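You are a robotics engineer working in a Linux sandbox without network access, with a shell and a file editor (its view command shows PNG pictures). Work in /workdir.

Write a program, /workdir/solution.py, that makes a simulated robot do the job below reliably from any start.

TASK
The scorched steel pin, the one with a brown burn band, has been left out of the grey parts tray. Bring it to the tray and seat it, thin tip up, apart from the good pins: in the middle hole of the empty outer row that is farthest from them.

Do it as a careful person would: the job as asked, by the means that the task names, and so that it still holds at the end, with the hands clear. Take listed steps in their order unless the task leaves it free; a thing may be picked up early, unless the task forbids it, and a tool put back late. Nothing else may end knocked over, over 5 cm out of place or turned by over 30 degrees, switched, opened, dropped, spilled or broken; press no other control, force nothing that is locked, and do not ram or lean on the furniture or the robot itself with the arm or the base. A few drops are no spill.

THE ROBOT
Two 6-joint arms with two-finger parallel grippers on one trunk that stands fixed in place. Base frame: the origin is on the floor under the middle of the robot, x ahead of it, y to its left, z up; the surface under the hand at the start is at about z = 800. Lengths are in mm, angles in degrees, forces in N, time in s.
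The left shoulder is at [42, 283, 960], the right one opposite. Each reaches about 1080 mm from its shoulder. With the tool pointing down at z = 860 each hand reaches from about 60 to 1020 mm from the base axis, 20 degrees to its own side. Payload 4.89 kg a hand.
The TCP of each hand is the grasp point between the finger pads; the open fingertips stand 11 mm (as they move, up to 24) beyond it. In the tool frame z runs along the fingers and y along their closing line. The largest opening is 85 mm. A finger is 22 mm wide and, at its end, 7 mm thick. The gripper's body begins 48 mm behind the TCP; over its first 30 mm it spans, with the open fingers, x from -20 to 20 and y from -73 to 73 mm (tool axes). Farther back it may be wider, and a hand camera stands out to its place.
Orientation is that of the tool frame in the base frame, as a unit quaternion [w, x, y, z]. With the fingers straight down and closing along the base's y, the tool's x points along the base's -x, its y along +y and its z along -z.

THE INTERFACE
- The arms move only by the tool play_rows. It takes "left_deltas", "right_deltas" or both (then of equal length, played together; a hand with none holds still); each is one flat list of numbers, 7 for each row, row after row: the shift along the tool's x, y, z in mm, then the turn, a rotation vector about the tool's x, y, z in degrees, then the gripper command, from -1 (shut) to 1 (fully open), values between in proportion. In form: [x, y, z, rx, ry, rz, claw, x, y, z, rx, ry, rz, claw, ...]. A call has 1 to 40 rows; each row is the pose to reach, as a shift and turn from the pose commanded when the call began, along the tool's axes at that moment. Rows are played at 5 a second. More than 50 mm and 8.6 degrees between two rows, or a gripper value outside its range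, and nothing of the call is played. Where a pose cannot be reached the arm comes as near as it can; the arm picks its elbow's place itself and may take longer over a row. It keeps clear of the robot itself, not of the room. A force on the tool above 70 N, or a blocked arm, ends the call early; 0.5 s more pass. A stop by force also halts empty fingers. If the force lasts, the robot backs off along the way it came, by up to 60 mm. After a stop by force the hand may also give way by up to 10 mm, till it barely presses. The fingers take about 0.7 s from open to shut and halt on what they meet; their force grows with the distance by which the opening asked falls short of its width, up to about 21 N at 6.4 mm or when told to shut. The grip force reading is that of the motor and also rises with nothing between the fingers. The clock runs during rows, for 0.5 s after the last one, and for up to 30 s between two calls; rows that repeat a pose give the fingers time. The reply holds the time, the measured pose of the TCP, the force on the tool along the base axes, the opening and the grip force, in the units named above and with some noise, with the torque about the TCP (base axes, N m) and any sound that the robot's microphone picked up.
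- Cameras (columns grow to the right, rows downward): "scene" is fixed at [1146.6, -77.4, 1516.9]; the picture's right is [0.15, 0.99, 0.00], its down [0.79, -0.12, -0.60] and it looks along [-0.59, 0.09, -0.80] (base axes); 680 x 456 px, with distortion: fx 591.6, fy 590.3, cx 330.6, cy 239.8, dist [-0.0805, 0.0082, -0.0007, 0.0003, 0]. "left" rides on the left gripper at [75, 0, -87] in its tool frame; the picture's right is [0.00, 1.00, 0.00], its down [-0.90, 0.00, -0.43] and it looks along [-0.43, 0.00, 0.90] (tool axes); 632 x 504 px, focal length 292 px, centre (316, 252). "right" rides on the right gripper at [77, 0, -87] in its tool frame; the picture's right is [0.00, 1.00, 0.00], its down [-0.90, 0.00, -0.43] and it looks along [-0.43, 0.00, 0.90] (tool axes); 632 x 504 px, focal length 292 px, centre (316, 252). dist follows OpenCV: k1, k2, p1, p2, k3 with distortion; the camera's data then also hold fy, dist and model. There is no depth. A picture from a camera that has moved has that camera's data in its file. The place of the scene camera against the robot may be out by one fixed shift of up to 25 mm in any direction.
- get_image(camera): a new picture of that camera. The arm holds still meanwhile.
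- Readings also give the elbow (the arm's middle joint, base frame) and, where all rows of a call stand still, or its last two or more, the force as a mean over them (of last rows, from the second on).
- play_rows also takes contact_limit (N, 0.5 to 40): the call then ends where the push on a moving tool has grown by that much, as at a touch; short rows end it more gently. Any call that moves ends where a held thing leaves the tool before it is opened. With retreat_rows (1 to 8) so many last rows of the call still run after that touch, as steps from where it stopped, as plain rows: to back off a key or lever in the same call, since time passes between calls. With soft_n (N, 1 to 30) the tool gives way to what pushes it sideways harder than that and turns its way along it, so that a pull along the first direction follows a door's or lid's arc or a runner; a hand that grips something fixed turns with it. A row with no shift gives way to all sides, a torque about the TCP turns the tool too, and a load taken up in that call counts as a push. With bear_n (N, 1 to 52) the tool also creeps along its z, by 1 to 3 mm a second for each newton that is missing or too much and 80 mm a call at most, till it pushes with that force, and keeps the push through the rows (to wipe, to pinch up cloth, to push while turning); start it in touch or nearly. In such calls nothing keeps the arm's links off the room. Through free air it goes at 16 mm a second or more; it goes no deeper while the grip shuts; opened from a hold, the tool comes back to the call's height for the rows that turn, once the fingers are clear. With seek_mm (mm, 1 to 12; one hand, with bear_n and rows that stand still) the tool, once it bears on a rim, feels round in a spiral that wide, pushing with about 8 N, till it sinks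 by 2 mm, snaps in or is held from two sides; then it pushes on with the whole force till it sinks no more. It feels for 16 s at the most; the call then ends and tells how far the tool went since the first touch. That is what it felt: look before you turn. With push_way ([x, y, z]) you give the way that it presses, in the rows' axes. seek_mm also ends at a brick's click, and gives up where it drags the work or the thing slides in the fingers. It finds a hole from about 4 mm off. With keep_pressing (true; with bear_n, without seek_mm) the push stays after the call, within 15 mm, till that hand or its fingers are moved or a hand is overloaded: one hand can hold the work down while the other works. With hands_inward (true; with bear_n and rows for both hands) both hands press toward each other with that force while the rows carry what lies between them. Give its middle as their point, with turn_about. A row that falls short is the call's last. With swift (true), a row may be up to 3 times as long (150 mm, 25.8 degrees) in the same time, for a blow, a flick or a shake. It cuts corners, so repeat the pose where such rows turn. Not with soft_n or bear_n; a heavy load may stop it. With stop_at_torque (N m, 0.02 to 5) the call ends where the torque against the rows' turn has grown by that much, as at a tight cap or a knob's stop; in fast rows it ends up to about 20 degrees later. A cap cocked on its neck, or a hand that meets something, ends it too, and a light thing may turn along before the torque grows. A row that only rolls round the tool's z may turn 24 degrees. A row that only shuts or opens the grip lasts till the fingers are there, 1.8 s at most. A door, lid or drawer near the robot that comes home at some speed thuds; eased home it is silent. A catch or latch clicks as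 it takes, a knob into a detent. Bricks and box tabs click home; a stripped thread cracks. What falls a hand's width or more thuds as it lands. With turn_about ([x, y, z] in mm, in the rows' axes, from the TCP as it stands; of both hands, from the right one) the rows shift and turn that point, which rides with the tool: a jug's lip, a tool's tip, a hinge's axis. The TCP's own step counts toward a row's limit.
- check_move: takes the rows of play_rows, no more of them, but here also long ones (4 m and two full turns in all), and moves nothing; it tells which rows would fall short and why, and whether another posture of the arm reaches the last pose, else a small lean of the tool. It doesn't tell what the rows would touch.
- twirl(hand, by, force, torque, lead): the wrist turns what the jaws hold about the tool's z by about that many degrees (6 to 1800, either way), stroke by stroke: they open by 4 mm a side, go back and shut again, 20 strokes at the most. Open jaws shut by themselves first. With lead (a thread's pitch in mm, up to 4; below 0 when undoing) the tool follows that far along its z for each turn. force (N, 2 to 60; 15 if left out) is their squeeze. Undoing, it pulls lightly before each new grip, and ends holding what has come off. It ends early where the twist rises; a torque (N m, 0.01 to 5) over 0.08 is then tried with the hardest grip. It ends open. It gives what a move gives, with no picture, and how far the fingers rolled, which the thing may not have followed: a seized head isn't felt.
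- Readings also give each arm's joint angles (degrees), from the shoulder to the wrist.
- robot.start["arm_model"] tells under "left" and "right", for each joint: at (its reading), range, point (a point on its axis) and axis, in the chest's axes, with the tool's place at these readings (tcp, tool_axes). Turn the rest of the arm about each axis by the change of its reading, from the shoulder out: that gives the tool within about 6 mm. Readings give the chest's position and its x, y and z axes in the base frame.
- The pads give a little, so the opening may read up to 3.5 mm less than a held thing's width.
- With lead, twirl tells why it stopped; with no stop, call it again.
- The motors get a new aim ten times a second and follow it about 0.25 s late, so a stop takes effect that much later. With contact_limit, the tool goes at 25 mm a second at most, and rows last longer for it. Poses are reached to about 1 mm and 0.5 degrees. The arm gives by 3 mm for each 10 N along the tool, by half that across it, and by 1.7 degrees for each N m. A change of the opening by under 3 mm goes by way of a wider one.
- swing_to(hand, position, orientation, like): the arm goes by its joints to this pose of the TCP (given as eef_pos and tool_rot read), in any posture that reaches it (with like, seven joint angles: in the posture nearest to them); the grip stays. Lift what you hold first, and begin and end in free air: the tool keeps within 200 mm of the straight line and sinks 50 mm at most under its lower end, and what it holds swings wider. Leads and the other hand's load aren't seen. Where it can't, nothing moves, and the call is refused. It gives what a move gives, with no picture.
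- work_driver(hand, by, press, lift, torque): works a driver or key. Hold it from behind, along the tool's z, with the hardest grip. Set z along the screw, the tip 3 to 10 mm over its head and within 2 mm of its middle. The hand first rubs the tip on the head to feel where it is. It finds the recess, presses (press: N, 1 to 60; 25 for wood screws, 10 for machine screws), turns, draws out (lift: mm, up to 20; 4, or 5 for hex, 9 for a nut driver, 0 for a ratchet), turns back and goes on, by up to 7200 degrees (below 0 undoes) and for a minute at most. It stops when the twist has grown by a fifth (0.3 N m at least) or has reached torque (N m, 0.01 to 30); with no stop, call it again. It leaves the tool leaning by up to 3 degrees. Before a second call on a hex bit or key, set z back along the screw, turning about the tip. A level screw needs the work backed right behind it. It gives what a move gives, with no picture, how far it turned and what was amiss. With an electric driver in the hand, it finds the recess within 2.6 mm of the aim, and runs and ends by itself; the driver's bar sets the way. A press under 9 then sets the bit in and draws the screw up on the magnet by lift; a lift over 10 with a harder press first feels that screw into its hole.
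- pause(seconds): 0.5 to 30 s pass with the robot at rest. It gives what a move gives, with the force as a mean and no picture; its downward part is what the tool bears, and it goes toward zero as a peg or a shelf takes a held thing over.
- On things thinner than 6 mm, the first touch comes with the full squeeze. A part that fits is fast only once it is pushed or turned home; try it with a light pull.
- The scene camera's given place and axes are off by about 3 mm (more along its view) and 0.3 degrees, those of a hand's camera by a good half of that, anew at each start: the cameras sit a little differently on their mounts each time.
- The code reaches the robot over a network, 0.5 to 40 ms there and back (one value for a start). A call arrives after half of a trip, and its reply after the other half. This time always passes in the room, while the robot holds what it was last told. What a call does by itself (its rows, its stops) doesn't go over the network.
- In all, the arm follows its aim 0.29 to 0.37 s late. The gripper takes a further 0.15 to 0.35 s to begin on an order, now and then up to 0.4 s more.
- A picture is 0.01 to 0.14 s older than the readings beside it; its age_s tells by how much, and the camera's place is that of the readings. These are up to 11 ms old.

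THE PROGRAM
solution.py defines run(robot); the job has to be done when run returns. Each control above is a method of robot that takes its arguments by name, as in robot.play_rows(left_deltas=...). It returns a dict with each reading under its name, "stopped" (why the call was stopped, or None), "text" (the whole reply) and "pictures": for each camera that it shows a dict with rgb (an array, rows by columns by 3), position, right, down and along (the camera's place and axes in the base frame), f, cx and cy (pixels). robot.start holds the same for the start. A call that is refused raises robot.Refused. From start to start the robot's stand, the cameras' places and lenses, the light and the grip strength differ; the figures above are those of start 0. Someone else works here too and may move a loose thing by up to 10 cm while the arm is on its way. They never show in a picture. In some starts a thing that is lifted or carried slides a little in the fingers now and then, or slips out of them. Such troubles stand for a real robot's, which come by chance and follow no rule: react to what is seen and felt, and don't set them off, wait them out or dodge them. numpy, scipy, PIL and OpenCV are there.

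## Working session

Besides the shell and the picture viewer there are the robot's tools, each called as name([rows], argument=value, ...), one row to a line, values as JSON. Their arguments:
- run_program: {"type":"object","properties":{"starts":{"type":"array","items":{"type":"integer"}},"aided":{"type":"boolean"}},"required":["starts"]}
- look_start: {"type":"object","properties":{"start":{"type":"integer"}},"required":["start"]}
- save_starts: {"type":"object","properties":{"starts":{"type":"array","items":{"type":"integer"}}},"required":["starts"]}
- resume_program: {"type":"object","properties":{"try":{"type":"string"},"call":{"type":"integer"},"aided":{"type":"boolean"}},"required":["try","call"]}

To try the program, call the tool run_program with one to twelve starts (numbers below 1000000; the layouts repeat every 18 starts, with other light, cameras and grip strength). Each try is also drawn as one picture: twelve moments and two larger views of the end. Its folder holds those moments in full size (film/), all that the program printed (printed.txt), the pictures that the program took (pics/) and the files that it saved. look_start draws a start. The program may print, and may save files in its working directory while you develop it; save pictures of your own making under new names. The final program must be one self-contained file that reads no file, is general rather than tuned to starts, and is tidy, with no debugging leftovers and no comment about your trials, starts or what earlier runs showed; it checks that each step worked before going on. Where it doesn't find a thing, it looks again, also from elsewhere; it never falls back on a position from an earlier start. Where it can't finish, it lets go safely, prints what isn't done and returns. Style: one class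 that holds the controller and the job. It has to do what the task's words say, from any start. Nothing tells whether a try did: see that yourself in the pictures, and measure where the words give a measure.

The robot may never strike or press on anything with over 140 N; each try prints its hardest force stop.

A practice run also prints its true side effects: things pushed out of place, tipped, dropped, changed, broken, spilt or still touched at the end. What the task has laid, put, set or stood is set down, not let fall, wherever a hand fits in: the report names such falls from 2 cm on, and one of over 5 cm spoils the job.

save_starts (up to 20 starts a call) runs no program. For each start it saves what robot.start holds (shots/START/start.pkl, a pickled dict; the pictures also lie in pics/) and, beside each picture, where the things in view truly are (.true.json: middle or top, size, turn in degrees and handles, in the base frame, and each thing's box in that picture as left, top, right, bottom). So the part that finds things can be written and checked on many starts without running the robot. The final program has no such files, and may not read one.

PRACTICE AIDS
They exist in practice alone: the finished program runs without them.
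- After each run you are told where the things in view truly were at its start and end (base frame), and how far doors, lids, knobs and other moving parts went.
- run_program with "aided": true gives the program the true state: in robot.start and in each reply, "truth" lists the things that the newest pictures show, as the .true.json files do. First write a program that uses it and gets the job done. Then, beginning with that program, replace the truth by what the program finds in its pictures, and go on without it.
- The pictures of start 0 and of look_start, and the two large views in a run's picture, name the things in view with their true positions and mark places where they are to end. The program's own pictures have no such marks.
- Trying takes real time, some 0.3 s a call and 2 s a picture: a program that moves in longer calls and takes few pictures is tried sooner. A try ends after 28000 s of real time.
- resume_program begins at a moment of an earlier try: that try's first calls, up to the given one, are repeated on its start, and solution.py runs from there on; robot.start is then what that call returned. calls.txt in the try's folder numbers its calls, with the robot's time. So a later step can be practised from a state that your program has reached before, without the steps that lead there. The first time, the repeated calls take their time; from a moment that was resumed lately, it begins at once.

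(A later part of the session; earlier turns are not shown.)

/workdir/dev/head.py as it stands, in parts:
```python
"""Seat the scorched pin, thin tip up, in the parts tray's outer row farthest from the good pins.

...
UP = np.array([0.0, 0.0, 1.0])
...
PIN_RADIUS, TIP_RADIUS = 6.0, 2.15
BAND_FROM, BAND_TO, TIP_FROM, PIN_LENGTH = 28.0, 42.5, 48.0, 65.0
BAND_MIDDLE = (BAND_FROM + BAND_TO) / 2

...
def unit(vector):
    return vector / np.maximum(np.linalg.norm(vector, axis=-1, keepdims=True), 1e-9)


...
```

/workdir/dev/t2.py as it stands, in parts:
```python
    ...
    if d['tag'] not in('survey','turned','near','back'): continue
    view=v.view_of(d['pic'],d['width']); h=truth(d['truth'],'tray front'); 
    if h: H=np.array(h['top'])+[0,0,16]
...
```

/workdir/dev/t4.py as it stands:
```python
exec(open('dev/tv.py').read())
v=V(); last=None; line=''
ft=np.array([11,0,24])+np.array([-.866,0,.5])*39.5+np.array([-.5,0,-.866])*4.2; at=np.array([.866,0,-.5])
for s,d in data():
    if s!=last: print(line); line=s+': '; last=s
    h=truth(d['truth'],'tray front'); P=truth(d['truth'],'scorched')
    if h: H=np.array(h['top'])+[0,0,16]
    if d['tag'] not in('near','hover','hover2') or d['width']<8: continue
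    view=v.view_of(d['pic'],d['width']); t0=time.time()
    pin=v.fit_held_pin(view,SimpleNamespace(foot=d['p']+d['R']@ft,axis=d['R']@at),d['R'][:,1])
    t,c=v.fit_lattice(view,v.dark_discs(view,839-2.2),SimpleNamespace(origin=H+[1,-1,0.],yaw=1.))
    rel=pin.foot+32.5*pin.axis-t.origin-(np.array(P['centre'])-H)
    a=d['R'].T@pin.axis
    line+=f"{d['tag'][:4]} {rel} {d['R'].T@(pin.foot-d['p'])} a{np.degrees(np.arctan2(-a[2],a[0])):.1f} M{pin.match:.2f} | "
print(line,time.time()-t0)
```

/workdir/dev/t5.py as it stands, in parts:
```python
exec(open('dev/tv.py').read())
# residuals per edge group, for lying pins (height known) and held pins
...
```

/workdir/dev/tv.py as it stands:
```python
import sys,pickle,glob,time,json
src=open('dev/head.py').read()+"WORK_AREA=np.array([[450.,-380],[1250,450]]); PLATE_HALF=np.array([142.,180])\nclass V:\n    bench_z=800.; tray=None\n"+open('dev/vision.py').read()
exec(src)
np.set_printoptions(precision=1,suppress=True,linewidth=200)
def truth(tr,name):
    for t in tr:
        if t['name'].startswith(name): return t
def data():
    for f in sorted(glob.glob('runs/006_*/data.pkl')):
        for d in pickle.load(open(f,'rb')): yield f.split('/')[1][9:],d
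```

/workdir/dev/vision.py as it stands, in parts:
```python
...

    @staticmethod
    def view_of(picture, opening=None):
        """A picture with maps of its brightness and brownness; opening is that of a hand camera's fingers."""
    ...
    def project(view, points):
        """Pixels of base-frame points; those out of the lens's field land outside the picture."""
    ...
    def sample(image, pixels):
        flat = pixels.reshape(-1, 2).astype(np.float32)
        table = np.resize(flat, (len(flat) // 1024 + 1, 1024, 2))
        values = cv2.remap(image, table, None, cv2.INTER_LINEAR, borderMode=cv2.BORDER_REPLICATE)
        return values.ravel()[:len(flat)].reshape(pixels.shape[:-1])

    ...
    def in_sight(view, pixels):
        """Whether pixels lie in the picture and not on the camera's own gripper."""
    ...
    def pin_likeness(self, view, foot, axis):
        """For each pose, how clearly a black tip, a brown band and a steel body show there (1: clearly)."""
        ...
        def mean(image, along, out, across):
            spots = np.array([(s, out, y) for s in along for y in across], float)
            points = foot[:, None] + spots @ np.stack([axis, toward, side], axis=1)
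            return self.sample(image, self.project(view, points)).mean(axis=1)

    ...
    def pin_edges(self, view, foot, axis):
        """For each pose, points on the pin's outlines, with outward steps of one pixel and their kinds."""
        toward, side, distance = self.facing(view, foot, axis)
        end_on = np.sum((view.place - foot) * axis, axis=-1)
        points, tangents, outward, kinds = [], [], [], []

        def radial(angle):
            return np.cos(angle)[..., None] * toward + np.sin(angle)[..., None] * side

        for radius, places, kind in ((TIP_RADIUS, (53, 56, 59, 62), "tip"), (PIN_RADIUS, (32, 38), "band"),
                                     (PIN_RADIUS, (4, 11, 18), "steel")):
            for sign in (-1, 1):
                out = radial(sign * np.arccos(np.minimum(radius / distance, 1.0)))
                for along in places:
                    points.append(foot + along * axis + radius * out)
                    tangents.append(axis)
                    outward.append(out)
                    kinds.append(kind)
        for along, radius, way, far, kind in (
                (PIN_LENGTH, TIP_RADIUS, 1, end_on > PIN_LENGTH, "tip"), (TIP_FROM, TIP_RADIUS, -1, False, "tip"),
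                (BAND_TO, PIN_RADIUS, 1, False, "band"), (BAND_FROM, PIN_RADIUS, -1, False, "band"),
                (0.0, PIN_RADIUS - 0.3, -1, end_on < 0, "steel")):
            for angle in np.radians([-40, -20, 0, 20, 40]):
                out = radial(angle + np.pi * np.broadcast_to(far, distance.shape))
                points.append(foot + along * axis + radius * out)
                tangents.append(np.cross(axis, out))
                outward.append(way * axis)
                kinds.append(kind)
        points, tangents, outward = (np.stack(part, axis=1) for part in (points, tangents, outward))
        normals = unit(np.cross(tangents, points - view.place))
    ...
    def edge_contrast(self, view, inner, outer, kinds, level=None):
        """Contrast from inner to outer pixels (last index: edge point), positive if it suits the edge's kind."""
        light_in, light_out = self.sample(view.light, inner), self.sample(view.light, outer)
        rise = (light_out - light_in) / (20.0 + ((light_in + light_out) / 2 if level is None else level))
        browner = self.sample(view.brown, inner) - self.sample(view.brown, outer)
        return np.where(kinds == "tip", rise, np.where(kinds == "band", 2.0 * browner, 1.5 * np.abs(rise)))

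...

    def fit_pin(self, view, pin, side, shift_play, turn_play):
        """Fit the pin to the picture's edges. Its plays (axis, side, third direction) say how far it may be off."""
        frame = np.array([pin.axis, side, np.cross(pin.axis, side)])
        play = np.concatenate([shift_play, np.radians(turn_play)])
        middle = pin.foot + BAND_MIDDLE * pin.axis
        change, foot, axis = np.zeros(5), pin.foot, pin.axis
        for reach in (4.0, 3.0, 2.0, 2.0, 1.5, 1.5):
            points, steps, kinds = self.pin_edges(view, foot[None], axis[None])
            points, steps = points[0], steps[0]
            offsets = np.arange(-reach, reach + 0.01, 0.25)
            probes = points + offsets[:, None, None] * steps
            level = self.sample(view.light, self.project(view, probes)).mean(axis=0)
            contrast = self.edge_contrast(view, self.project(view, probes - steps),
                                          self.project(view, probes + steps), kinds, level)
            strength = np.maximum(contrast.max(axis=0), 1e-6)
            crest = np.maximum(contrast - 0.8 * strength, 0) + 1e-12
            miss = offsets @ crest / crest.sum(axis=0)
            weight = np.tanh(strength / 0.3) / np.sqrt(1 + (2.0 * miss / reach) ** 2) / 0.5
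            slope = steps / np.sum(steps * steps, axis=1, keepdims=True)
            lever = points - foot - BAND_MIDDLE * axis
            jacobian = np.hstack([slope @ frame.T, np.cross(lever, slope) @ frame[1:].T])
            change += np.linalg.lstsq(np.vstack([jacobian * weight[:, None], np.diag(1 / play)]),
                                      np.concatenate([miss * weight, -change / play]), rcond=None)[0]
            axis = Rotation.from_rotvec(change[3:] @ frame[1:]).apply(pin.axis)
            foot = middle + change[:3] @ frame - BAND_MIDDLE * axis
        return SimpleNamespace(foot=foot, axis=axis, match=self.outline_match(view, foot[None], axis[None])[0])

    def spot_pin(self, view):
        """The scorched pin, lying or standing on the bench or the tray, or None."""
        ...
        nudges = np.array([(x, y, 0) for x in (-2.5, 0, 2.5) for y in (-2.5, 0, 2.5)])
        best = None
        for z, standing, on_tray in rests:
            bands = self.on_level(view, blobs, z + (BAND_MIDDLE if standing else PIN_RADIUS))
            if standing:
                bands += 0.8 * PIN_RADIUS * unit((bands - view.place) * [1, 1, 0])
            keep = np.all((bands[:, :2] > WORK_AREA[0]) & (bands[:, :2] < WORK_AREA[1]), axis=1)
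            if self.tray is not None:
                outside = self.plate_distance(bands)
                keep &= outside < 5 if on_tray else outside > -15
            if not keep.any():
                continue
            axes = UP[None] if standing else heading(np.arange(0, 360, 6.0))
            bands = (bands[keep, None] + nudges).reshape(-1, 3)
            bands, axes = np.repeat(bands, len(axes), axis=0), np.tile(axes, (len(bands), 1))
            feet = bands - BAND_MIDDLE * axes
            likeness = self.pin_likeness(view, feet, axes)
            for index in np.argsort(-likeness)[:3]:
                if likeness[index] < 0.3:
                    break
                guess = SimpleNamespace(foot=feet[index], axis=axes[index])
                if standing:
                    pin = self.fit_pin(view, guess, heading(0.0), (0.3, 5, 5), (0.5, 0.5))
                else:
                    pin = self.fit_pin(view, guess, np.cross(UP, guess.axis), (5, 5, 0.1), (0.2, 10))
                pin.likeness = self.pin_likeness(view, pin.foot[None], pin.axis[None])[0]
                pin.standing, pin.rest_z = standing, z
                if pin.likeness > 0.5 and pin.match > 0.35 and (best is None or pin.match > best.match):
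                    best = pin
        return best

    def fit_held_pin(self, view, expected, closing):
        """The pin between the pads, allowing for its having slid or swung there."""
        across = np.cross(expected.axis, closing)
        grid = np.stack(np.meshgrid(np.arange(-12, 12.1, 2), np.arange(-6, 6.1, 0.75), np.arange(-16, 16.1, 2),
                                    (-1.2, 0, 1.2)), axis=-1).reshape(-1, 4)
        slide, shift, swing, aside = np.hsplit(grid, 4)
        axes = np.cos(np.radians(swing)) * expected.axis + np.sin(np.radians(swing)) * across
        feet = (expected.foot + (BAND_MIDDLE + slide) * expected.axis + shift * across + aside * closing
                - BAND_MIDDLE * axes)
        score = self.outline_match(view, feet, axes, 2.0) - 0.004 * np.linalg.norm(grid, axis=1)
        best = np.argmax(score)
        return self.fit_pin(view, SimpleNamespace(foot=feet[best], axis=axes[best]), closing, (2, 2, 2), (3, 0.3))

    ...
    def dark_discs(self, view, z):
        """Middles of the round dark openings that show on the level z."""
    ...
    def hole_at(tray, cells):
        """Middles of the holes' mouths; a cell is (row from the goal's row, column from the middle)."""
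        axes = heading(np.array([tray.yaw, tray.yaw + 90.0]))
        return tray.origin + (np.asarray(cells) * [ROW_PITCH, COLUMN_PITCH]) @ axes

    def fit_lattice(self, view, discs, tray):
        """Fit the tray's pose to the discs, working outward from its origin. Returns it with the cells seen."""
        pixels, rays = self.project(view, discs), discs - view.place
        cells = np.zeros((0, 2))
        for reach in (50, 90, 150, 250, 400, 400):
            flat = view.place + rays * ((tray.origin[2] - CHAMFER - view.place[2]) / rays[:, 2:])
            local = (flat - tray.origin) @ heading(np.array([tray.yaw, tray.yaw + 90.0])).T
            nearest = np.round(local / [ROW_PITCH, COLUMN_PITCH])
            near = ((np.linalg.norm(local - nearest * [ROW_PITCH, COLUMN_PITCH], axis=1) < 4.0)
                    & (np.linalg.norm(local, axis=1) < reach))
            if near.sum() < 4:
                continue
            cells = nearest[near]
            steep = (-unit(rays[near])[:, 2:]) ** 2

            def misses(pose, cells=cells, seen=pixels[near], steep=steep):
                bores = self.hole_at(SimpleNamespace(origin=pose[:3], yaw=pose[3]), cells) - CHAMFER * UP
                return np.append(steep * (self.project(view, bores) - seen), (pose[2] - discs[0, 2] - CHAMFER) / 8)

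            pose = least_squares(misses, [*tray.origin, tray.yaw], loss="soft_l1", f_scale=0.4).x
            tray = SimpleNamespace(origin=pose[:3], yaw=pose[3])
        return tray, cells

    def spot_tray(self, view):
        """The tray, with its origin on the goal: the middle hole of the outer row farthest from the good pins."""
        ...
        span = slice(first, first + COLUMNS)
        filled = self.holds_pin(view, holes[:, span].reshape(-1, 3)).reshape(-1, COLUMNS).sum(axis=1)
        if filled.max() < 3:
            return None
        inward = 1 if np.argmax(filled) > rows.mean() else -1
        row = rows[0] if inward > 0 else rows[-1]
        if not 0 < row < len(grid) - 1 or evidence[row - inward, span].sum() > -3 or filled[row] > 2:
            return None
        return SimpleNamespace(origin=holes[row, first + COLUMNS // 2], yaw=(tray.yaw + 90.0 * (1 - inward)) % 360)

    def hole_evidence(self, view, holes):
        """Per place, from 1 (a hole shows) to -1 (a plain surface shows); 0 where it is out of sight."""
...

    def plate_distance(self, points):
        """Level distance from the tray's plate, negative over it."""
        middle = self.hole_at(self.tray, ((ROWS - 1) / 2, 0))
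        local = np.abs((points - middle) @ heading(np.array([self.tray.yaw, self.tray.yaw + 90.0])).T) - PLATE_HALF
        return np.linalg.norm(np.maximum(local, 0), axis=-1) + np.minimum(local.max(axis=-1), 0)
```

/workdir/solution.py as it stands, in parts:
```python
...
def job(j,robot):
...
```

```bash
cd /workdir; cat > dev/t6.py <<'E'
exec(open('dev/tv.py').read())
v=V(); D=[(s,d,v.view_of(d['pic'],d['width'])) for s,d in data() if d['tag'] in ('look','pre','low','gripped')]
items=[]
for s,d,view in D:
    if d['tag']=='gripped': continue
    p=v.spot_pin(view)
    if p is not None and not p.standing: items.append((d['tag'],view,p))
BAND_FROM=31.
for it in range(5):
    R={}
    for n,(tag,view,p) in enumerate(items):
        p=v.fit_pin(view,p,np.cross(UP,p.axis),(5,5,.1),(.2,10)); items[n]=(tag,view,p)
        pts,st,k=v.pin_edges(view,p.foot[None],p.axis[None]); pts=pts[0]; st=st[0]
        o=np.arange(-4,4.01,.1); pr=pts+o[:,None,None]*st
        m=o[v.edge_contrast(view,v.project(view,pr-.7*st),v.project(view,pr+.7*st),k,100.).argmax(0)]
        mm=m*np.linalg.norm(st,axis=1); al=mm/(unit(st)@p.axis)
        R.setdefault(tag,[]).append([mm[:8].mean(),np.median(mm[8:12]),np.median(mm[12:18])]+[np.median(al[18+5*i:23+5*i]) for i in range(5)]+[p.match])
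    np.set_printoptions(precision=2)
    if it in(0,4):
        for t in R: print(t,np.median(R[t],0))
    r=np.median(R['look']+R['pre'],0); off=(r[3]+r[7])/2
    TIP_FROM+=r[4]-off; BAND_TO+=r[5]-off; BAND_FROM+=r[6]-off
    print(round(TIP_FROM,2),round(BAND_TO,2),round(BAND_FROM,2))
E
python3 dev/t6.py
```

```text
look [ 0.02 -0.58 -0.12  0.18 -0.    0.   -1.07  2.02  0.8 ]
pre [-0.05 -0.58 -0.06 -0.06 -0.12  0.31 -0.57  2.37  0.8 ]
low [-0.07 -0.52 -0.13 -0.1  -0.24  0.76  0.05  2.25  0.79]
46.9 41.56 29.04
46.95 41.64 29.05
47.02 41.7 29.13
47.09 41.72 29.14
look [ 0.02 -0.58 -0.1  -0.59  0.2   0.07 -0.    1.03  0.85]
pre [-0.06 -0.48  0.01 -0.7   0.09  0.23  0.09  0.3   0.84]
low [-0.08 -0.39 -0.08 -0.29  0.09  0.77  0.63 -0.18  0.81]
47.2 41.85 29.2
```

```bash
cd /workdir; sed -i 's/= 28.0, 42.5, 48.0, 65.0/= 29.0, 42.0, 47.0, 65.0/' dev/head.py; sed -i 's/(PIN_RADIUS, (32, 38), "band")/(PIN_RADIUS - 0.5, (33, 38), "band")/' dev/vision.py; python3 dev/t4.py; python3 dev/t5.py
```

```text
0: 
10: near [ 0.2 -0.7 -2.6] [-26.3  -0.9  42.7] a30.9 M0.87 | hove [ 0.7 -1.  -4.3] [-27.6  -0.6  44.3] a30.1 M0.90 | hove [ 0.3 -1.  -2.9] [-27.   -0.4  44.1] a30.6 M0.86 | 
11: near [-0.4  0.8  1.1] [-25.   -2.3  41.7] a32.9 M0.82 | hove [-0.2  0.4 -1.7] [-27.4  -1.8  43.5] a31.4 M0.89 | hove [ 0.2 -0.8 -3. ] [-28.1  -1.9  44.6] a31.2 M0.87 | 
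12: near [-0.1 -1.5 -4. ] [-27.6  -3.   43.9] a30.1 M0.84 | hove [-0.8 -1.4 -3. ] [-27.7  -3.   43.5] a30.4 M0.87 | hove [ 0.3 -2.3 -6.6] [-29.6  -3.   45.8] a29.9 M0.85 | 
2: near [ 0.  -1.5 -3.1] [-25.9   1.   43. ] a30.0 M0.83 | hove [ 0.  -1.7 -3.7] [-26.9   1.   43. ] a29.1 M0.87 | hove [ 0.6 -1.2 -2.6] [-26.2   0.7  41.9] a29.5 M0.86 | 
3: 
4: 
5: near [ 0.3 -0.6 -3.6] [-27.8  -1.5  41.3] a30.2 M0.85 | hove [-0.1 -0.9 -2.3] [-28.   -1.6  40.4] a29.9 M0.89 | hove [ 0.  -0.7 -4.3] [-29.1  -1.5  42.2] a29.7 M0.86 | 
6: 
7: near [ 0.  -0.6 -2. ] [-26.6  -1.5  42.5] a30.4 M0.87 | hove [ 0.5 -1.2 -3.6] [-27.6  -2.   43.8] a29.7 M0.91 | hove [-1.8  0.8  2.4] [-24.3  -2.1  39.1] a30.2 M0.87 | 
8: near [ 0.  -0.  -2.3] [-26.4   0.2  44.8] a30.0 M0.87 | hove [ 0.8 -1.4 -3.6] [-28.2   0.4  46.1] a29.3 M0.89 | hove [-0.6 -0.3 -2. ] [-26.7   0.1  45. ] a30.0 M0.87 | 
9: near [ 0.  -0.6 -3.9] [-26.8   0.   41.7] a30.0 M0.87 | hove [ 0.4 -1.2 -4.7] [-27.8  -0.2  42.5] a29.4 M0.88 | hove [ 0.5 -1.3 -3.7] [-27.4  -0.1  42.2] a29.7 M0.85 |  0.8091392517089844
11 low None
tipside bandside bodyside tipend tipbase bandtop bandbot foot px/mm match err
look [ 0.03 -0.05  0.03 -1.   -0.55 -0.25 -0.2  -1.4   1.57  0.84 -1.05 -1.   -0.03] 0.8077712059020996
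pre [-0.12 -0.05 -0.12 -1.8  -0.05 -0.15 -0.6  -1.1   2.06  0.79 -2.83 -0.47 -0.08] 0.5162092447280884
low [-0.24  0.25 -0.25 -1.7   0.    0.4  -1.05 -1.    2.36  0.74 -3.56 -0.72 -0.14] 0.46721842885017395
lifted [ 0.44  0.25 -0.02 -0.1   0.2   0.3  -0.35  0.75  2.26  0.87  2.68 -0.82 -3.15] 0.8376197814941406
near [ 0.29  0.63 -0.02 -0.05  0.15  0.2  -0.2   0.3   2.29  0.86  1.8  -1.07 -2.94] 0.8150985836982727
hover [ 0.15  0.58  0.2   0.1   0.2   0.   -0.45  0.15  2.27  0.89  2.01 -1.54 -3.92] 0.8698955774307251
```

```bash
cd /workdir; python3 - <<'E'
s=open('dev/vision.py').read()
s=s.replace('(0.0, PIN_RADIUS - 0.3, -1, end_on < 0, "steel")','(FOOT_BEVEL, PIN_RADIUS, -1, end_on < 0, "steel")')
s=s.replace('(PIN_LENGTH, TIP_RADIUS, 1, end_on > PIN_LENGTH, "tip")','(TIP_TO, TIP_RADIUS, 1, end_on > PIN_LENGTH, "tip")')
s=s.replace('(PIN_RADIUS - 0.5, (33, 38), "band")','(BAND_RADIUS, (33, 38), "band")')
s=s.replace('''    def fit_pin(self, view, pin, side, shift_play, turn_play):''','''    def fit_pin(self, view, pin, side, shift_play, turn_play, start=None):''')
s=s.replace('''        change, foot, axis = np.zeros(5), pin.foot, pin.axis
''','''        foot, axis = (start or pin).foot, (start or pin).axis
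        change = np.concatenate([frame @ (foot + BAND_MIDDLE * axis - middle), frame[1:] @ np.cross(pin.axis, axis)])
''')
s=s.replace("** 2) / 0.5\n","** 2) / EDGE_NOISE\n")
s=s.replace("self.fit_pin(view, SimpleNamespace(foot=feet[best], axis=axes[best]), closing, (2, 2, 2), (3, 0.3))","self.fit_pin(view, expected, closing, HELD_PLAY, (4, 0.3), SimpleNamespace(foot=feet[best], axis=axes[best]))")
open('dev/vision.py','w').write(s)
s=open('dev/head.py').read()
s=s.replace("BAND_MIDDLE =","FOOT_BEVEL, TIP_TO, BAND_RADIUS, EDGE_NOISE, HELD_PLAY = 1.0, 64.6, 5.6, 0.7, (2.5,2,2.5)\nBAND_MIDDLE =")
open('dev/head.py','w').write(s)
E
cat > dev/t7.py <<'E'
exec(open('dev/tv.py').read())
v=V(); ft=np.array([11,0,24])+np.array([-.866,0,.5])*39.5+np.array([-.5,0,-.866])*4.2; at=np.array([.866,0,-.5])
held=[];ly=[]
for s,d in data():
    h=truth(d['truth'],'tray front'); P=truth(d['truth'],'scorched')
    if h: H=np.array(h['top'])+[0.4,0.1,16]
    view=v.view_of(d['pic'],d['width'])
    if d['tag'] in('look','pre'):
        p=v.spot_pin(view)
        if p and not p.standing: ly.append((d['tag'],view,p))
    if d['tag'] not in('near','hover','hover2') or d['width']<8: continue
    ex=SimpleNamespace(foot=d['p']+d['R']@ft,axis=d['R']@at)
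    pin=v.fit_held_pin(view,ex,d['R'][:,1])
    t,c=v.fit_lattice(view,v.dark_discs(view,839-2.2),SimpleNamespace(origin=H+[1,-1,0.],yaw=1.))
    held.append((view,ex,pin,d['R'][:,1],t.origin+np.array(P['centre'])-H))
def resid(view,p):
    pts,st,k=v.pin_edges(view,p.foot[None],p.axis[None]); pts=pts[0]; st=st[0]
    o=np.arange(-3,3.01,.1); pr=pts+o[:,None,None]*st
    m=o[v.edge_contrast(view,v.project(view,pr-.7*st),v.project(view,pr+.7*st),k,100.).argmax(0)]
    return [m[:8].mean(),np.median(m[8:12]),np.median(m[12:18])]+[np.median(m[18+5*i:23+5*i]) for i in range(5)]+[p.match]
np.set_printoptions(precision=2)
def ev():
    E=[];R=[]
    for view,ex,pin,y,c in held:
        p=v.fit_pin(view,ex,y,HELD_PLAY,(4,.3),pin); E.append(np.r_[p.foot+32.5*p.axis-c,np.degrees(np.arccos(p.axis[2]))]); R.append(resid(view,p))
    print(' held err',np.mean(E,0),'sd',np.std(E,0),'res',np.median(R,0))
    for tag in('look','pre'): print('  ',tag,np.median([resid(view,v.fit_pin(view,p,np.cross(UP,p.axis),(5,5,.1),(.2,10))) for t,view,p in ly if t==tag],0))
for kw in [{},dict(FOOT_BEVEL=1.5,TIP_RADIUS=2.2),dict(FOOT_BEVEL=1.5,TIP_RADIUS=2.1,TIP_TO=64.3,BAND_RADIUS=5.6),dict(FOOT_BEVEL=1.,TIP_RADIUS=2.1,TIP_TO=64.,BAND_RADIUS=5.6,EDGE_NOISE=1.)]:
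    globals().update(kw); print(kw); ev()
E
python3 dev/t7.py
```

```text
{}
 held err [-0.   -0.14 -1.35  0.87] sd [0.5  0.62 1.31 0.43] res [ 0.25  0.33 -0.05  0.    0.3   0.15 -0.4   0.15  0.87]
   look [ 0.03 -0.2   0.08 -0.3  -0.45 -0.35 -0.25 -0.6   0.87]
   pre [-0.13 -0.22 -0.1  -1.    0.   -0.15 -0.55 -0.8   0.84]
{'FOOT_BEVEL': 1.5, 'TIP_RADIUS': 2.2}
 held err [ 0.15 -0.34 -1.95  0.82] sd [0.51 0.62 1.35 0.36] res [ 0.16  0.38 -0.02 -0.1   0.2   0.1  -0.4   0.2   0.86]
   look [-0.05 -0.22  0.08 -0.25 -0.5  -0.25 -0.3  -0.1   0.87]
   pre [-0.24 -0.2  -0.1  -1.25 -0.2  -0.1  -0.55 -0.35  0.84]
{'FOOT_BEVEL': 1.5, 'TIP_RADIUS': 2.1, 'TIP_TO': 64.3, 'BAND_RADIUS': 5.6}
 held err [-0.22  0.17 -0.65  0.83] sd [0.48 0.59 1.25 0.39] res [ 0.33  0.3  -0.17  0.1   0.55  0.2  -0.5   0.15  0.87]
   look [ 0.11 -0.22  0.08  0.15 -0.3  -0.4  -0.2   0.    0.87]
   pre [-0.01 -0.2  -0.1  -0.55  0.05 -0.2  -0.55 -0.45  0.85]
{'FOOT_BEVEL': 1.0, 'TIP_RADIUS': 2.1, 'TIP_TO': 64.0, 'BAND_RADIUS': 5.6, 'EDGE_NOISE': 1.0}
 held err [-0.41  0.4   0.14  0.87] sd [0.43 0.54 0.96 0.44] res [ 0.26  0.35 -0.27  0.2   0.8   0.05 -0.4   0.    0.87]
   look [ 0.12 -0.25  0.1   0.4   0.   -0.6   0.05 -0.35  0.87]
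   pre [ 0.01 -0.22 -0.1  -0.2   0.25 -0.4  -0.5  -0.85  0.85]
```

```bash
cd /workdir; sed -i 's/= 1.0, 64.6, 5.6, 0.7, (2.5,2,2.5)/= 1.2, 64.4, 5.6, 1.0, (2.5,2,2.5)/' dev/head.py; cat > dev/t8.py <<'E'
exec(open('dev/tv.py').read())
v=V()
def tipz(w): return 10+np.sqrt(57.15**2-(w/2-4.6)**2)-42.8
def mount(view,p,R,w):
    marks=np.array([(11,s*(w/2+y),tipz(w)) for s in(-1,1) for y in (1.5,3,4.5)]); px=v.project(view,p+marks@R.T)
    o=np.arange(-10,10.1,.25)
    prof=lambda base,d:v.sample(view.light,base+o[:,None,None]*np.array(d)+np.array(d))-v.sample(view.light,base+o[:,None,None]*np.array(d)-np.array(d))
    dv=o[np.argmin(prof(px,(0,1)).mean(1))]
    us=[]
    for s in(-1,1):
        m=np.array([(x,s*w/2,tipz(w)) for x in (8,5,2,-2,-5)]); b=v.project(view,p+m@R.T)+[0,dv]
        us.append(o[np.argmin(s*prof(b,(1,0)).mean(1))])
    return us,dv
last=None;line=''
for s,d in data():
    if s!=last: print(line); line=s+': '; last=s
    if d['tag'] not in('look','pre','low'): continue
    view=v.view_of(d['pic'],d['width']); P=truth(d['truth'],'scorched'); p=v.spot_pin(view)
    us,dv=mount(view,d['p'],d['R'],d['width'])
    line+=f"{d['tag']} {None if p is None else (p.foot+32.5*p.axis-P['centre'])[:2]} M{0 if p is None else p.match:.2f} u{us[0]},{us[1]} v{dv}"
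    view.centre=view.centre+[np.mean(us),dv]; p=v.spot_pin(view); line+=f" ->{None if p is None else (p.foot+32.5*p.axis-P['centre'])[:2]} | "
print(line)
E
python3 dev/t8.py
```

```text
0: look [-1.1 -0.8] M0.89 u1.0,-2.25 v-0.5 ->[-0.7 -0.4] | pre [-1.2 -0.4] M0.84 u1.75,-1.5 v-1.0 ->[-0.5 -0.5] | low [0.5 1.4] M0.46 u1.5,-1.75 v-0.25 ->[0.6 1.4] | 
10: look [-0.9 -1. ] M0.88 u-0.5,-1.0 v0.5 ->[-1.2 -0.5] | pre [-2.8 -0.7] M0.84 u-0.75,-1.0 v-1.0 ->[-2.1 -0.3] | low [-3.7 -0.5] M0.77 u0.0,-0.75 v-1.0 ->[-3.  -0.4] | 
11: look [-0.6 -1.7] M0.90 u-1.75,-4.25 v1.25 ->[-1.5  0.3] | pre [-2.  -1.5] M0.85 u-1.5,-4.25 v0.0 ->[-2.  -0.1] | low None M0.00 u-1.75,-4.5 v0.25 ->None | 
12: look [-1.4 -2.6] M0.85 u-4.25,-4.25 v0.5 ->[-1.7  0.2] | pre [-3.  -2.3] M0.83 u-4.5,-4.0 v-0.5 ->[-2.6 -0.1] | low [-3.6 -2.2] M0.77 u-5.0,-4.75 v-0.25 ->[-3.4 -0.1] | 
2: look [-2.5  1.8] M0.86 u3.75,4.25 v-1.0 ->[-1.8 -0.9] | pre [-4.4  1.4] M0.81 u3.25,4.0 v-2.5 ->[-2.6 -0.4] | low [-5.   1.5] M0.73 u3.0,3.5 v-2.25 ->[-3.3  0. ] | 
3: look [ 0.9 -2.1] M0.84 u-3.0,-4.25 v4.25 ->[-1.8  0.4] | pre [ 0.3 -2.5] M0.84 u-4.75,-6.0 v3.5 ->[-2.2  0.2] | low [-0.8 -2.2] M0.76 u-4.0,-5.25 v2.75 ->[-3.  -0.2] | 
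4: look [-0.8 -1.3] M0.89 u-1.25,-2.75 v1.25 ->[-1.6  0. ] | pre [-1.6 -1.1] M0.86 u-1.0,-2.25 v1.5 ->[-2.6 -0.2] | low [-2.1 -1. ] M0.83 u-1.25,-2.5 v1.0 ->[-2.9 -0.1] | 
5: look [-0.2 -1.1] M0.87 u-1.5,-1.0 v3.5 ->[-2.5 -0.2] | pre [-1.2 -0.5] M0.86 u-0.75,-0.5 v2.75 ->[-3.1 -0.2] | low [-1.3 -0.9] M0.82 u-1.5,-1.25 v2.0 ->[-2.8 -0.3] | 
6: look [-1.7  0.8] M0.87 u2.5,2.5 v-0.75 ->[-1.2 -0.8] | pre [3.9 4.5] M0.64 u2.0,2.5 v-1.0 ->[4.2 3.8] | pre [-3.  1.] M0.85 u2.75,3.25 v-1.5 ->[-2.1 -0.4] | pre [-3.4  1. ] M0.86 u2.75,3.0 v-1.75 ->[-2.2 -0.4] | 
7: look [-2.  -2.4] M0.86 u-3.75,-5.5 v-1.25 ->[-1.2  0.7] | pre [-3.9 -2.2] M0.81 u-3.75,-5.0 v-2.0 ->[-2.5 -0. ] | low [-4.4 -2. ] M0.77 u-3.25,-4.5 v-1.75 ->[-3.  -0.3] | 
8: look [-1.5  0.1] M0.89 u1.75,-0.5 v-0.75 ->[-1.  -0.3] | pre [-2.9 -0.2] M0.83 u1.75,-0.25 v-1.25 ->[-2.  -0.5] | low [-3.7  0.3] M0.73 u2.25,0.25 v-1.0 ->[-2.9 -0.3] | 
9: look [-1.2  0.6] M0.89 u2.25,1.0 v0.75 ->[-1.7 -0.5] | pre [-2.8  0.6] M0.84 u2.5,1.25 v-0.25 ->[-2.6 -0.3] | low [-3.5  0.5] M0.80 u2.0,0.75 v-1.0 ->[-2.8 -0.1] | 
```

```bash
cd /workdir; cat > solution_clean.py <<'E'
"""Seat the scorched pin, thin tip up, in the parts tray's outer row farthest from the good pins.

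The left hand grips the lying pin with a lean, so that it can turn the pin upright and still stay
above the tray. A pin that lies awkwardly is first laid down in the open. Lengths are in mm and
angles in degrees. A step that fails raises RuntimeError, and the job goes on from a fresh look.
"""
from types import SimpleNamespace

import cv2
import numpy as np
from scipy.optimize import least_squares
from scipy.spatial.transform import Rotation

UP = np.array([0.0, 0.0, 1.0])

# The room: the bench's rough height, where things are looked for, and the doorway the arm keeps to.
BENCH_Z = 800.0
WORK_AREA = np.array([[480.0, -400.0], [1250.0, 460.0]])
DOORWAY_X, DOORWAY_Y = 570.0, (-370.0, 480.0)

# The pin, measured along its axis from the blunt foot.
PIN_RADIUS, BAND_RADIUS, TIP_RADIUS = 6.0, 5.6, 2.15
FOOT_BEVEL, BAND_FROM, BAND_TO, TIP_FROM, TIP_TO, PIN_LENGTH = 1.2, 29.0, 42.0, 47.0, 64.4, 65.0
BAND_MIDDLE = (BAND_FROM + BAND_TO) / 2

# The tray: ROWS rows of COLUMNS chamfered holes in a plate with two handles.
ROWS, COLUMNS, ROW_PITCH, COLUMN_PITCH = 9, 13, 31.75, 20.32
TRAY_HEIGHT, HOLE_DEPTH, CHAMFER = 39.0, 16.0, 2.2
PLATE_HALF, HANDLES_HALF = np.array([142.5, 179.0]), np.array([72.0, 217.0])
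RACK_HEIGHT = 25.0

# The grip for seating: the fingers' lean on the lying pin, the place on it, and the pads' reach past its axis.
GRIP_LEAN, GRIP_ALONG, GRIP_DEPTH = 30.0, 36.5, 5.3
PAD_HALF, FULL_OPENING, PICK_OPENING = 11.0, 85.0, 32.0

MAX_ATTEMPTS = 12


def unit(vector):
    return vector / np.maximum(np.linalg.norm(vector, axis=-1, keepdims=True), 1e-9)


def heading(angle):
    """Level unit vectors at the given angles from the base's x."""
    angle = np.radians(angle)
    return np.stack([np.cos(angle), np.sin(angle), np.zeros_like(angle)], axis=-1)


def level_axes(yaw):
    return heading(np.array([yaw, yaw + 90.0]))


def bearing(vector):
    return float(np.degrees(np.arctan2(vector[1], vector[0])))


def rotation(vector):
    """The matrix of a rotation vector in degrees."""
    return cv2.Rodrigues(np.radians(np.asarray(vector, float)))[0]


def rotation_vector(matrix):
    return Rotation.from_matrix(matrix).as_rotvec(degrees=True)


def hand_axes(azimuth, lean, roll=0.0):
    """Fingers leaning from straight down toward the azimuth; at roll 0 the camera is underneath."""
    return Rotation.from_euler("ZYZ", [azimuth, 180.0 - lean, roll], degrees=True).as_matrix()


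def finger_reach(opening):
    """How far the fingertips stand beyond the TCP; their linkage swings them forward as they shut."""
    return float(np.sqrt(57.15 ** 2 - (opening / 2 - 4.6) ** 2)) - 32.8


def box_distance(box, points):
    """Level distance of points from an upright box, negative within its outline."""
    local = np.abs((points - box.middle) @ level_axes(box.yaw).T) - box.half
    return np.linalg.norm(np.maximum(local, 0), axis=-1) + np.minimum(local.max(axis=-1), 0)


class PinSeater:
    """The controller and the job."""

    def __init__(self, robot):
        self.robot = robot
        self.state = robot.start
        self.aim = {hand: self.pose(hand) for hand in ("left", "right")}
        self.opening = FULL_OPENING
        self.bench_z = BENCH_Z
        self.tray = None
        self.rack = None
        self.held = None
        self.last_seen = None
        self.picture_shifts = []
        x, y = np.meshgrid(*(np.arange(low, high, 3.0) for low, high in WORK_AREA.T), indexing="ij")
        self.floor = np.stack([x, y, np.zeros_like(x)], axis=-1)
        self.blue_floor = np.zeros(x.shape, np.uint8)

        model, chest = robot.start["arm_model"]["left"], np.array(robot.start["chest position"])
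        self.turning = [index for index, (low, high) in enumerate(model["range"]) if high > low]
        self.arm = SimpleNamespace(
            home=np.array(model["at"])[self.turning], limits=np.array(model["range"])[self.turning],
            points=np.array(model["point"])[self.turning] + chest, axes=unit(np.array(model["axis"])[self.turning]),
            tcp=np.array(model["tcp"]) + chest, tool=np.array(model["tool_axes"]).T)
        place, axes = self.pose()
        camera = robot.start["pictures"]["left"]
        self.camera_place = axes.T @ (camera["position"] - place)
        self.camera_sight = axes.T @ unit(np.array(camera["along"]) - 0.25 * np.array(camera["down"]))

    # ---------------------------------------------------------------- the job

    def run(self):
        for _ in range(MAX_ATTEMPTS):
            try:
                if self.attempt():
                    self.withdraw()
                    print("The scorched pin is seated, tip up, in the middle of the outer row.")
                    return
            except (RuntimeError, self.robot.Refused) as setback:
                print(f"Setback: {setback}")
                self.let_go()
        self.withdraw()
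        print("Not done: the scorched pin is not seated in the tray.")

    def attempt(self):
        """Take the job on from how things stand. Returns whether the pin is seen to be seated."""
        if self.tray is None:
            self.park_right_hand()
            self.find_tray()
        pin = self.find_pin()
        if pin.standing and np.linalg.norm((pin.foot - self.tray.origin)[:2]) < 8 and self.is_seated():
            return True
        if not self.pick_up(pin).for_seating:
            self.lay_down()
            return False
        if not pin.standing:
            self.turn_upright()
        self.bring_to_goal()
        self.insert()
        self.release()
        if not self.is_seated():
            raise RuntimeError("the pin doesn't show seated in its hole")
        return True

    def park_right_hand(self):
        """Draw the idle hand back from the doorway."""
        place, axes = self.pose("right")
        self.move(np.minimum(place, [DOORWAY_X - 100, -250, np.inf]), axes, hand="right")

    def find_tray(self):
        for x, y, z, azimuth in ((860, -90, 190, -15), (880, -110, 160, -25), (810, -30, 220, -20),
                                 (900, -40, 200, -5), (780, -120, 190, -20), (860, 80, 220, 0)):
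            place, axes = np.array([x, y, self.bench_z + z], float), hand_axes(azimuth, 30)
            if self.is_free(place, axes):
                self.travel(place, axes)
                tray = self.spot_tray(self.look())
                if tray is not None:
                    self.tray = tray
                    return
        raise RuntimeError("the tray's empty outer row wasn't found")

    def find_pin(self):
        """The pin as seen from close by; other cameras and other places are tried until it shows."""
        for place, distance in self.places_to_look():
            for _ in range(3):
                pin = self.spot_pin(self.look()) if self.go_look_at(place, distance) else None
                if pin is None:
                    break
                band = pin.foot + BAND_MIDDLE * pin.axis
                self.last_seen = band
                if distance < 250 and np.linalg.norm(band - place) < 45:
                    return pin
                place, distance = band, 200
        raise RuntimeError("the scorched pin wasn't found")

    def places_to_look(self):
        if self.last_seen is None:
            pictures = self.robot.start["pictures"]
            views = (self.view_of(pictures[name], None if name == "scene" else FULL_OPENING)
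                     for name in ("left", "scene", "right"))
        else:
            yield self.last_seen, 220
            yield self.last_seen, 340
            views = (self.look(name) for name in ("scene", "right"))
        for view in views:
            pin = self.spot_pin(view)
            if pin is not None:
                yield pin.foot + BAND_MIDDLE * pin.axis, 200
        grid = np.array([(x, y, self.bench_z) for x in (600, 720, 840, 960, 1080) for y in (-240, -80, 80, 240)], float)
        around = self.tray.origin if self.last_seen is None else self.last_seen
        for place in grid[np.argsort(np.linalg.norm(grid - around, axis=1))]:
            yield place, 260

    def go_look_at(self, point, distance):
        """Bring the hand camera to that distance from the point, looking down as steeply as reach allows."""
        ahead = bearing(point - self.arm.points[0])
        for lean in (5, 20, 35, 50):
            for azimuth in (0.0, ahead, ahead - 30):
                axes = hand_axes(azimuth, lean)
                place = point - axes @ (self.camera_place + distance * self.camera_sight)
                if self.is_free(place - 10 * UP, axes, FULL_OPENING):
                    self.travel(place, axes, FULL_OPENING)
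                    return True
        return False

    # ---------------------------------------------------------------- picking up and laying down

    def pick_up(self, pin):
        """Grip the pin, looking again at each stage of the approach, and lift it. Returns the grip used."""
        for _ in range(4):
            grip = self.choose_grip(pin)
            self.travel(grip.place + 35 * grip.way, grip.axes, grip.opening)
            seen = self.spot_pin(self.look(fingers_as_marks=True))
            if seen is None:
                raise RuntimeError("the pin is no longer where it was seen")
            self.last_seen = seen.foot + BAND_MIDDLE * seen.axis
            same = np.linalg.norm(seen.foot - pin.foot) < 8 and seen.axis @ pin.axis > 0.995
            pin = seen
            if same:
                break
        else:
            raise RuntimeError("the pin doesn't lie still")
        planned, grip = grip, self.choose_grip(pin, grip)
        if np.linalg.norm(rotation_vector(planned.axes.T @ grip.axes)) > 15:
            self.travel(grip.place + 35 * grip.way, grip.axes, grip.opening)
        pin = self.close_in(pin, grip)
        place, axes = self.pose()
        self.set_opening(grip.width - 12)
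        if abs(self.state["left_width"] - grip.width + 0.7) > 2.5:
            self.set_opening(grip.opening)
            raise RuntimeError("the fingers didn't close on the pin as planned")
        foot, axis = axes.T @ (pin.foot - place), axes.T @ pin.axis
        if grip.width < PIN_LENGTH:
            foot, axis = foot * [1, 0, 1], unit(axis * [1, 0, 1])
        self.held = SimpleNamespace(foot=foot, axis=axis, width=self.state["left_width"],
                                    level_axes=hand_axes(0, GRIP_LEAN) if pin.standing else axes)
        if not pin.standing:
            self.slide_clear(pin)
        self.move(self.pose()[0] + (35 if pin.standing else 25) * UP, step=8)
        return grip

    def grips(self, pin):
        """Ways to grip the pin, the best first: (axes, place along the pin, width, opening, fit for seating)."""
        thickness = 2 * PIN_RADIUS
        if pin.standing:
            for azimuth in (-55, -40, -70, -20, 0, 25, -90, 50):
                yield hand_axes(azimuth, 90 - GRIP_LEAN, 180), GRIP_ALONG, thickness, PICK_OPENING, True
            return
        azimuth = bearing(-pin.axis)
        for opening in (PICK_OPENING, 22.0):
            yield hand_axes(azimuth, GRIP_LEAN), GRIP_ALONG, thickness, opening, True
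        for lean in (0, 15, -15, 30, -30, 45, -45):
            for along in (22.0, 34.0, 10.0):
                for opening in (PICK_OPENING, 22.0):
                    for roll in (0, 180):
                        yield hand_axes(azimuth, lean, roll), along, thickness, opening, False
        for lean in (0, 15, -15, 30, -30):
            for roll in (0, 180):
                yield hand_axes(azimuth + 90, lean, roll), PIN_LENGTH / 2, PIN_LENGTH, 76.0, False

    def choose_grip(self, pin, earlier=None):
        """The best grip that the hand has room for, keeping to the earlier choice where that still fits."""
        options = list(enumerate(self.grips(pin)))
        if earlier is not None:
            options.insert(0, options[earlier.rank])
        for rank, (axes, along, width, opening, for_seating) in options:
            place = pin.foot + along * pin.axis - axes @ self.pad_point(axes, width, pin.standing)
            way = -axes[:, 2] if pin.standing else UP
            fits = all(self.is_free(place + back * way, axes, opening) for back in (3.0, 20.0, 35.0))
            grip = SimpleNamespace(rank=rank, place=place, axes=axes, way=way, width=width, opening=opening,
                                   along=along, for_seating=for_seating)
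            if fits and (for_seating or self.resting_pose(axes, axes.T @ (pin.foot - place), axes.T @ pin.axis, opening)):
                return grip
        raise RuntimeError("the hand has no room to grip the pin where it lies")

    @staticmethod
    def pad_point(axes, width, standing):
        """The point of the pads, in the tool's frame, that meets the pin's axis; their lowest corner clears the bench."""
        slope = hand_axes(0, GRIP_LEAN)[2] if standing else axes[2]
        x = -0.55 * PAD_HALF * np.clip(slope[0] / 0.25, -1, 1)
        return np.array([x, 0.0, finger_reach(width) + (GRIP_DEPTH - (PAD_HALF - abs(x)) * abs(slope[0])) / slope[2]])

    def close_in(self, pin, grip):
        """Set the open fingers round the pin, feeling for what it lies on. Returns the pin as seen from there."""
        self.settle(grip.place + 22 * grip.way, grip.axes, 1.0)
        if self.move(grip.place + (0 if pin.standing else 5) * grip.way, step=4, contact_limit=4):
            raise RuntimeError("the fingers met something on their way to the pin")
        height = grip.place[2]
        if not pin.standing:
            if not self.move(grip.place - 12 * UP, step=1, contact_limit=3):
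                raise RuntimeError("the fingers felt nothing under the pin")
            swing = (finger_reach(grip.width) - finger_reach(grip.opening)) * -grip.axes[2, 2]
            height = self.pose()[0][2] + swing + PIN_RADIUS - GRIP_DEPTH
            pin.foot = pin.foot + (height - grip.place[2]) * UP
            self.move(np.append(grip.place[:2], height + 0.5))
        view = self.look(fingers_as_marks=True)
        seen = self.refit_pin(view, pin)
        if seen.match < 0.5 or np.linalg.norm(seen.foot - pin.foot) > 7:
            raise RuntimeError("the pin doesn't show between the fingers")
        self.settle(np.append((grip.place + seen.foot + grip.along * (seen.axis - pin.axis) - pin.foot)[:2], height),
                    grip.axes, 0.7)
        return seen

    def slide_clear(self, pin):
        """Draw a pin that lies against or partly under something out into the open before lifting it."""
        points = pin.foot + np.linspace(0, PIN_LENGTH, 6)[:, None] * pin.axis
        ways = heading(np.arange(0, 360, 15.0))
        if self.clearance(points + 12 * UP).min() > 9:
            return
        for length in range(10, 80, 10):
            gaps = [self.clearance(points + 12 * UP + length * way).min() for way in ways]
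            if max(gaps) > 12:
                if self.move(self.pose()[0] + UP + length * ways[np.argmax(gaps)], step=4, contact_limit=8):
                    raise RuntimeError("the pin is caught on something")
                return

    def open_spots(self):
        """Places on the bench in front of the goal's row, toward the working hand's side."""
        inward, sideways = level_axes(self.tray.yaw)
        for out, aside in ((105, 190), (105, 130), (105, 60), (80, 240), (105, -10)):
            spot = self.tray.origin - out * inward + aside * np.sign(sideways[1]) * sideways
            spot[2] = self.bench_z
            if self.clearance(spot[None] + 30 * UP)[0] > 29:
                yield spot

    def resting_pose(self, axes, foot, axis, opening):
        """A pose that lays a pin, held level with these axes, in the open with its tip toward the robot."""
        for spot in self.open_spots():
            for azimuth in (-10, -35, 15, -60, 35):
                turned = rotation((azimuth - bearing(-axes @ axis)) * UP) @ axes
                place = spot + PIN_RADIUS * UP - turned @ (foot + PIN_LENGTH / 2 * axis)
                next_axes = hand_axes(azimuth, GRIP_LEAN)
                if (self.is_free(place + 8 * UP, turned, opening, with_pin=False)
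                        and self.is_free(spot + 30 * UP, next_axes, PICK_OPENING, with_pin=False)):
                    return place, turned
        return None

    def lay_down(self):
        held = self.held
        pose = self.resting_pose(held.level_axes, held.foot, held.axis, held.width + 12)
        if pose is None:
            raise RuntimeError("there is no room to lay the pin down")
        place, axes = pose
        self.travel(place + 22 * UP, axes)
        if not self.move(place + 5 * UP, step=3, contact_limit=3):
            self.move(place - 12 * UP, step=1, contact_limit=3)
        self.last_seen = self.held_pin().foot + BAND_MIDDLE * self.held_pin().axis
        self.held = None
        self.set_opening(min(held.width + 14, FULL_OPENING))
        self.move(self.pose()[0] + 40 * UP, step=10)

    def let_go(self):
        """After a setback: lay the pin down if it is still held, and lift the hand clear."""
        try:
            if self.held is not None:
                self.move(self.pose()[0] + 25 * UP, step=8)
                self.lay_down()
                return
        except (RuntimeError, self.robot.Refused) as setback:
            print(f"Setback: {setback}")
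        try:
            if self.held is not None:
                self.move(self.pose()[0] - 150 * UP, step=4, contact_limit=3)
                self.held = None
            self.set_opening(max(self.state["left_width"] + 12 * (self.opening < 22), 22))
            self.move(self.pose()[0] + 50 * UP, step=10)
        except (RuntimeError, self.robot.Refused) as setback:
            print(f"Setback: {setback}")

    def withdraw(self):
        place, axes = self.pose()
        try:
            self.move(np.array([min(place[0], DOORWAY_X + 180), place[1], max(place[2], self.bench_z + 200)]), axes)
        except (RuntimeError, self.robot.Refused) as setback:
            print(f"The hand didn't withdraw fully: {setback}")

    # ---------------------------------------------------------------- seating

    def held_pin(self):
        place, axes = self.pose()
        return SimpleNamespace(foot=place + axes @ self.held.foot, axis=axes @ self.held.axis)

    def upright_pose(self, foot, azimuth):
        """The hand's pose that holds the pin upright with its foot there."""
        axes = hand_axes(azimuth, 90 - GRIP_LEAN, 180)
        axes = rotation(np.degrees(np.cross(axes @ self.held.axis, UP))) @ axes
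        return foot - axes @ self.held.foot, axes

    def seating_azimuth(self):
        """Fingers nearly along the row, where the camera sees the tip against the plain plate."""
        for angle in (-65, -55, -45, -30, 0, 30, 55):
            azimuth = self.tray.yaw + angle
            axes = hand_axes(azimuth, 90 - GRIP_LEAN, 180)
            place = self.tray.origin + (GRIP_ALONG - HOLE_DEPTH) * UP - axes @ self.pad_point(axes, 12.0, True)
            if all(self.is_free(place + rise * UP, axes, 26.0, with_pin=False) for rise in (4, 40)):
                return azimuth
        raise RuntimeError("the goal hole is out of reach")

    def measure_held_pin(self, view):
        """Note how the pin now sits in the fingers, and whether it can still be seated from that grip."""
        place, axes = self.pose()
        expected = self.held_pin()
        pin = self.fit_held_pin(view, expected, axes[:, 1])
        if pin.match < 0.55:
            raise RuntimeError("the pin doesn't show properly in the fingers")
        ends = [self.project(view, p.foot + np.outer([0, PIN_LENGTH], p.axis)) for p in (expected, pin)]
        share = 1.0 if np.abs(ends[1] - ends[0]).max() > 2.0 else 0.5
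        self.held.foot = self.held.foot + share * axes.T @ (pin.foot - expected.foot)
        self.held.axis = unit(self.held.axis + share * axes.T @ (pin.axis - expected.axis))
        lowest_corner = np.array([-PAD_HALF, 0.0, finger_reach(12.0)])
        lean = np.degrees(np.arctan2(-self.held.axis[2], self.held.axis[0]))
        if (lowest_corner - self.held.foot) @ self.held.axis < 11 or abs(lean - GRIP_LEAN) > 12:
            raise RuntimeError("the pin has slid too far in the fingers")

    def turn_upright(self):
        """Turn the pin tip up, low over the open bench."""
        for spot in self.open_spots():
            for azimuth in (-45, -60, -30):
                place, axes = self.upright_pose(spot + 25 * UP, azimuth)
                if self.is_free(place, axes):
                    self.travel(place, axes)
                    self.measure_held_pin(self.look())
                    return
        raise RuntimeError("there is no room to turn the pin upright")

    def bring_to_goal(self):
        """Carry the pin along the open bench to before the goal, and make sure the tray is still there."""
        for _ in range(3):
            before = self.tray.origin - 65 * heading(self.tray.yaw) + 14 * UP
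            self.travel(*self.upright_pose(before, self.seating_azimuth()))
            view = self.look()
            self.measure_held_pin(view)
            if self.update_tray(view):
                return
            self.find_tray()
        raise RuntimeError("the tray doesn't show where it was found")

    def line_up(self, azimuth):
        """Hold the pin's foot just over the goal, judging both from the same picture."""
        for _ in range(4):
            self.settle(*self.upright_pose(self.tray.origin + 7 * UP, azimuth), 0.6)
            view = self.look()
            self.measure_held_pin(view)
            if not self.update_tray(view):
                raise RuntimeError("the tray doesn't show where it was found")
            pin = self.held_pin()
            if np.linalg.norm((pin.foot - self.tray.origin)[:2]) < 0.7 and pin.axis[2] > np.cos(np.radians(1.5)):
                return

    def depth(self):
        return self.tray.origin[2] - self.held_pin().foot[2]

    def insert(self):
        """Lower the pin to the hole's floor; where it lands on the rim, line up again and feel for the hole."""
        azimuth = self.seating_azimuth()
        self.travel(*self.upright_pose(self.tray.origin + 14 * UP, azimuth))
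        for feel in (False, False, True, True):
            self.line_up(azimuth)
            bottom = self.pose()[0] - (HOLE_DEPTH + 5 - self.depth()) * UP
            touched = self.move(bottom, step=1.2, contact_limit=6)
            if feel and self.depth() < 8:
                place, axes = self.pose()
                self.play([(place, axes)] * 2, bear_n=10, seek_mm=4, push_way=(axes.T @ -UP).tolist())
            if touched and 5 < self.depth() < HOLE_DEPTH - 2.5:
                self.move(np.append(self.pose()[0][:2], bottom[2]), step=1.0, contact_limit=10, soft_n=3)
            if self.depth() > 9:
                return
            self.move(self.pose()[0] + (self.depth() + 8) * UP, step=3)
        raise RuntimeError("the pin didn't go into the hole")

    def release(self):
        self.last_seen = self.tray.origin + (BAND_MIDDLE - HOLE_DEPTH) * UP
        self.held = None
        self.set_opening(PICK_OPENING)
        place, axes = self.pose()
        self.move(place - 35 * axes[:, 2] + 3 * UP, step=8)

    def is_seated(self):
        """Look whether the pin stands free, tip up, on the floor of the goal hole."""
        axes = hand_axes(self.seating_azimuth(), 90 - GRIP_LEAN, 180)
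        for back in (70, 45):
            self.travel(self.tray.origin + 35 * UP - back * axes[:, 2], axes, PICK_OPENING)
            view = self.look()
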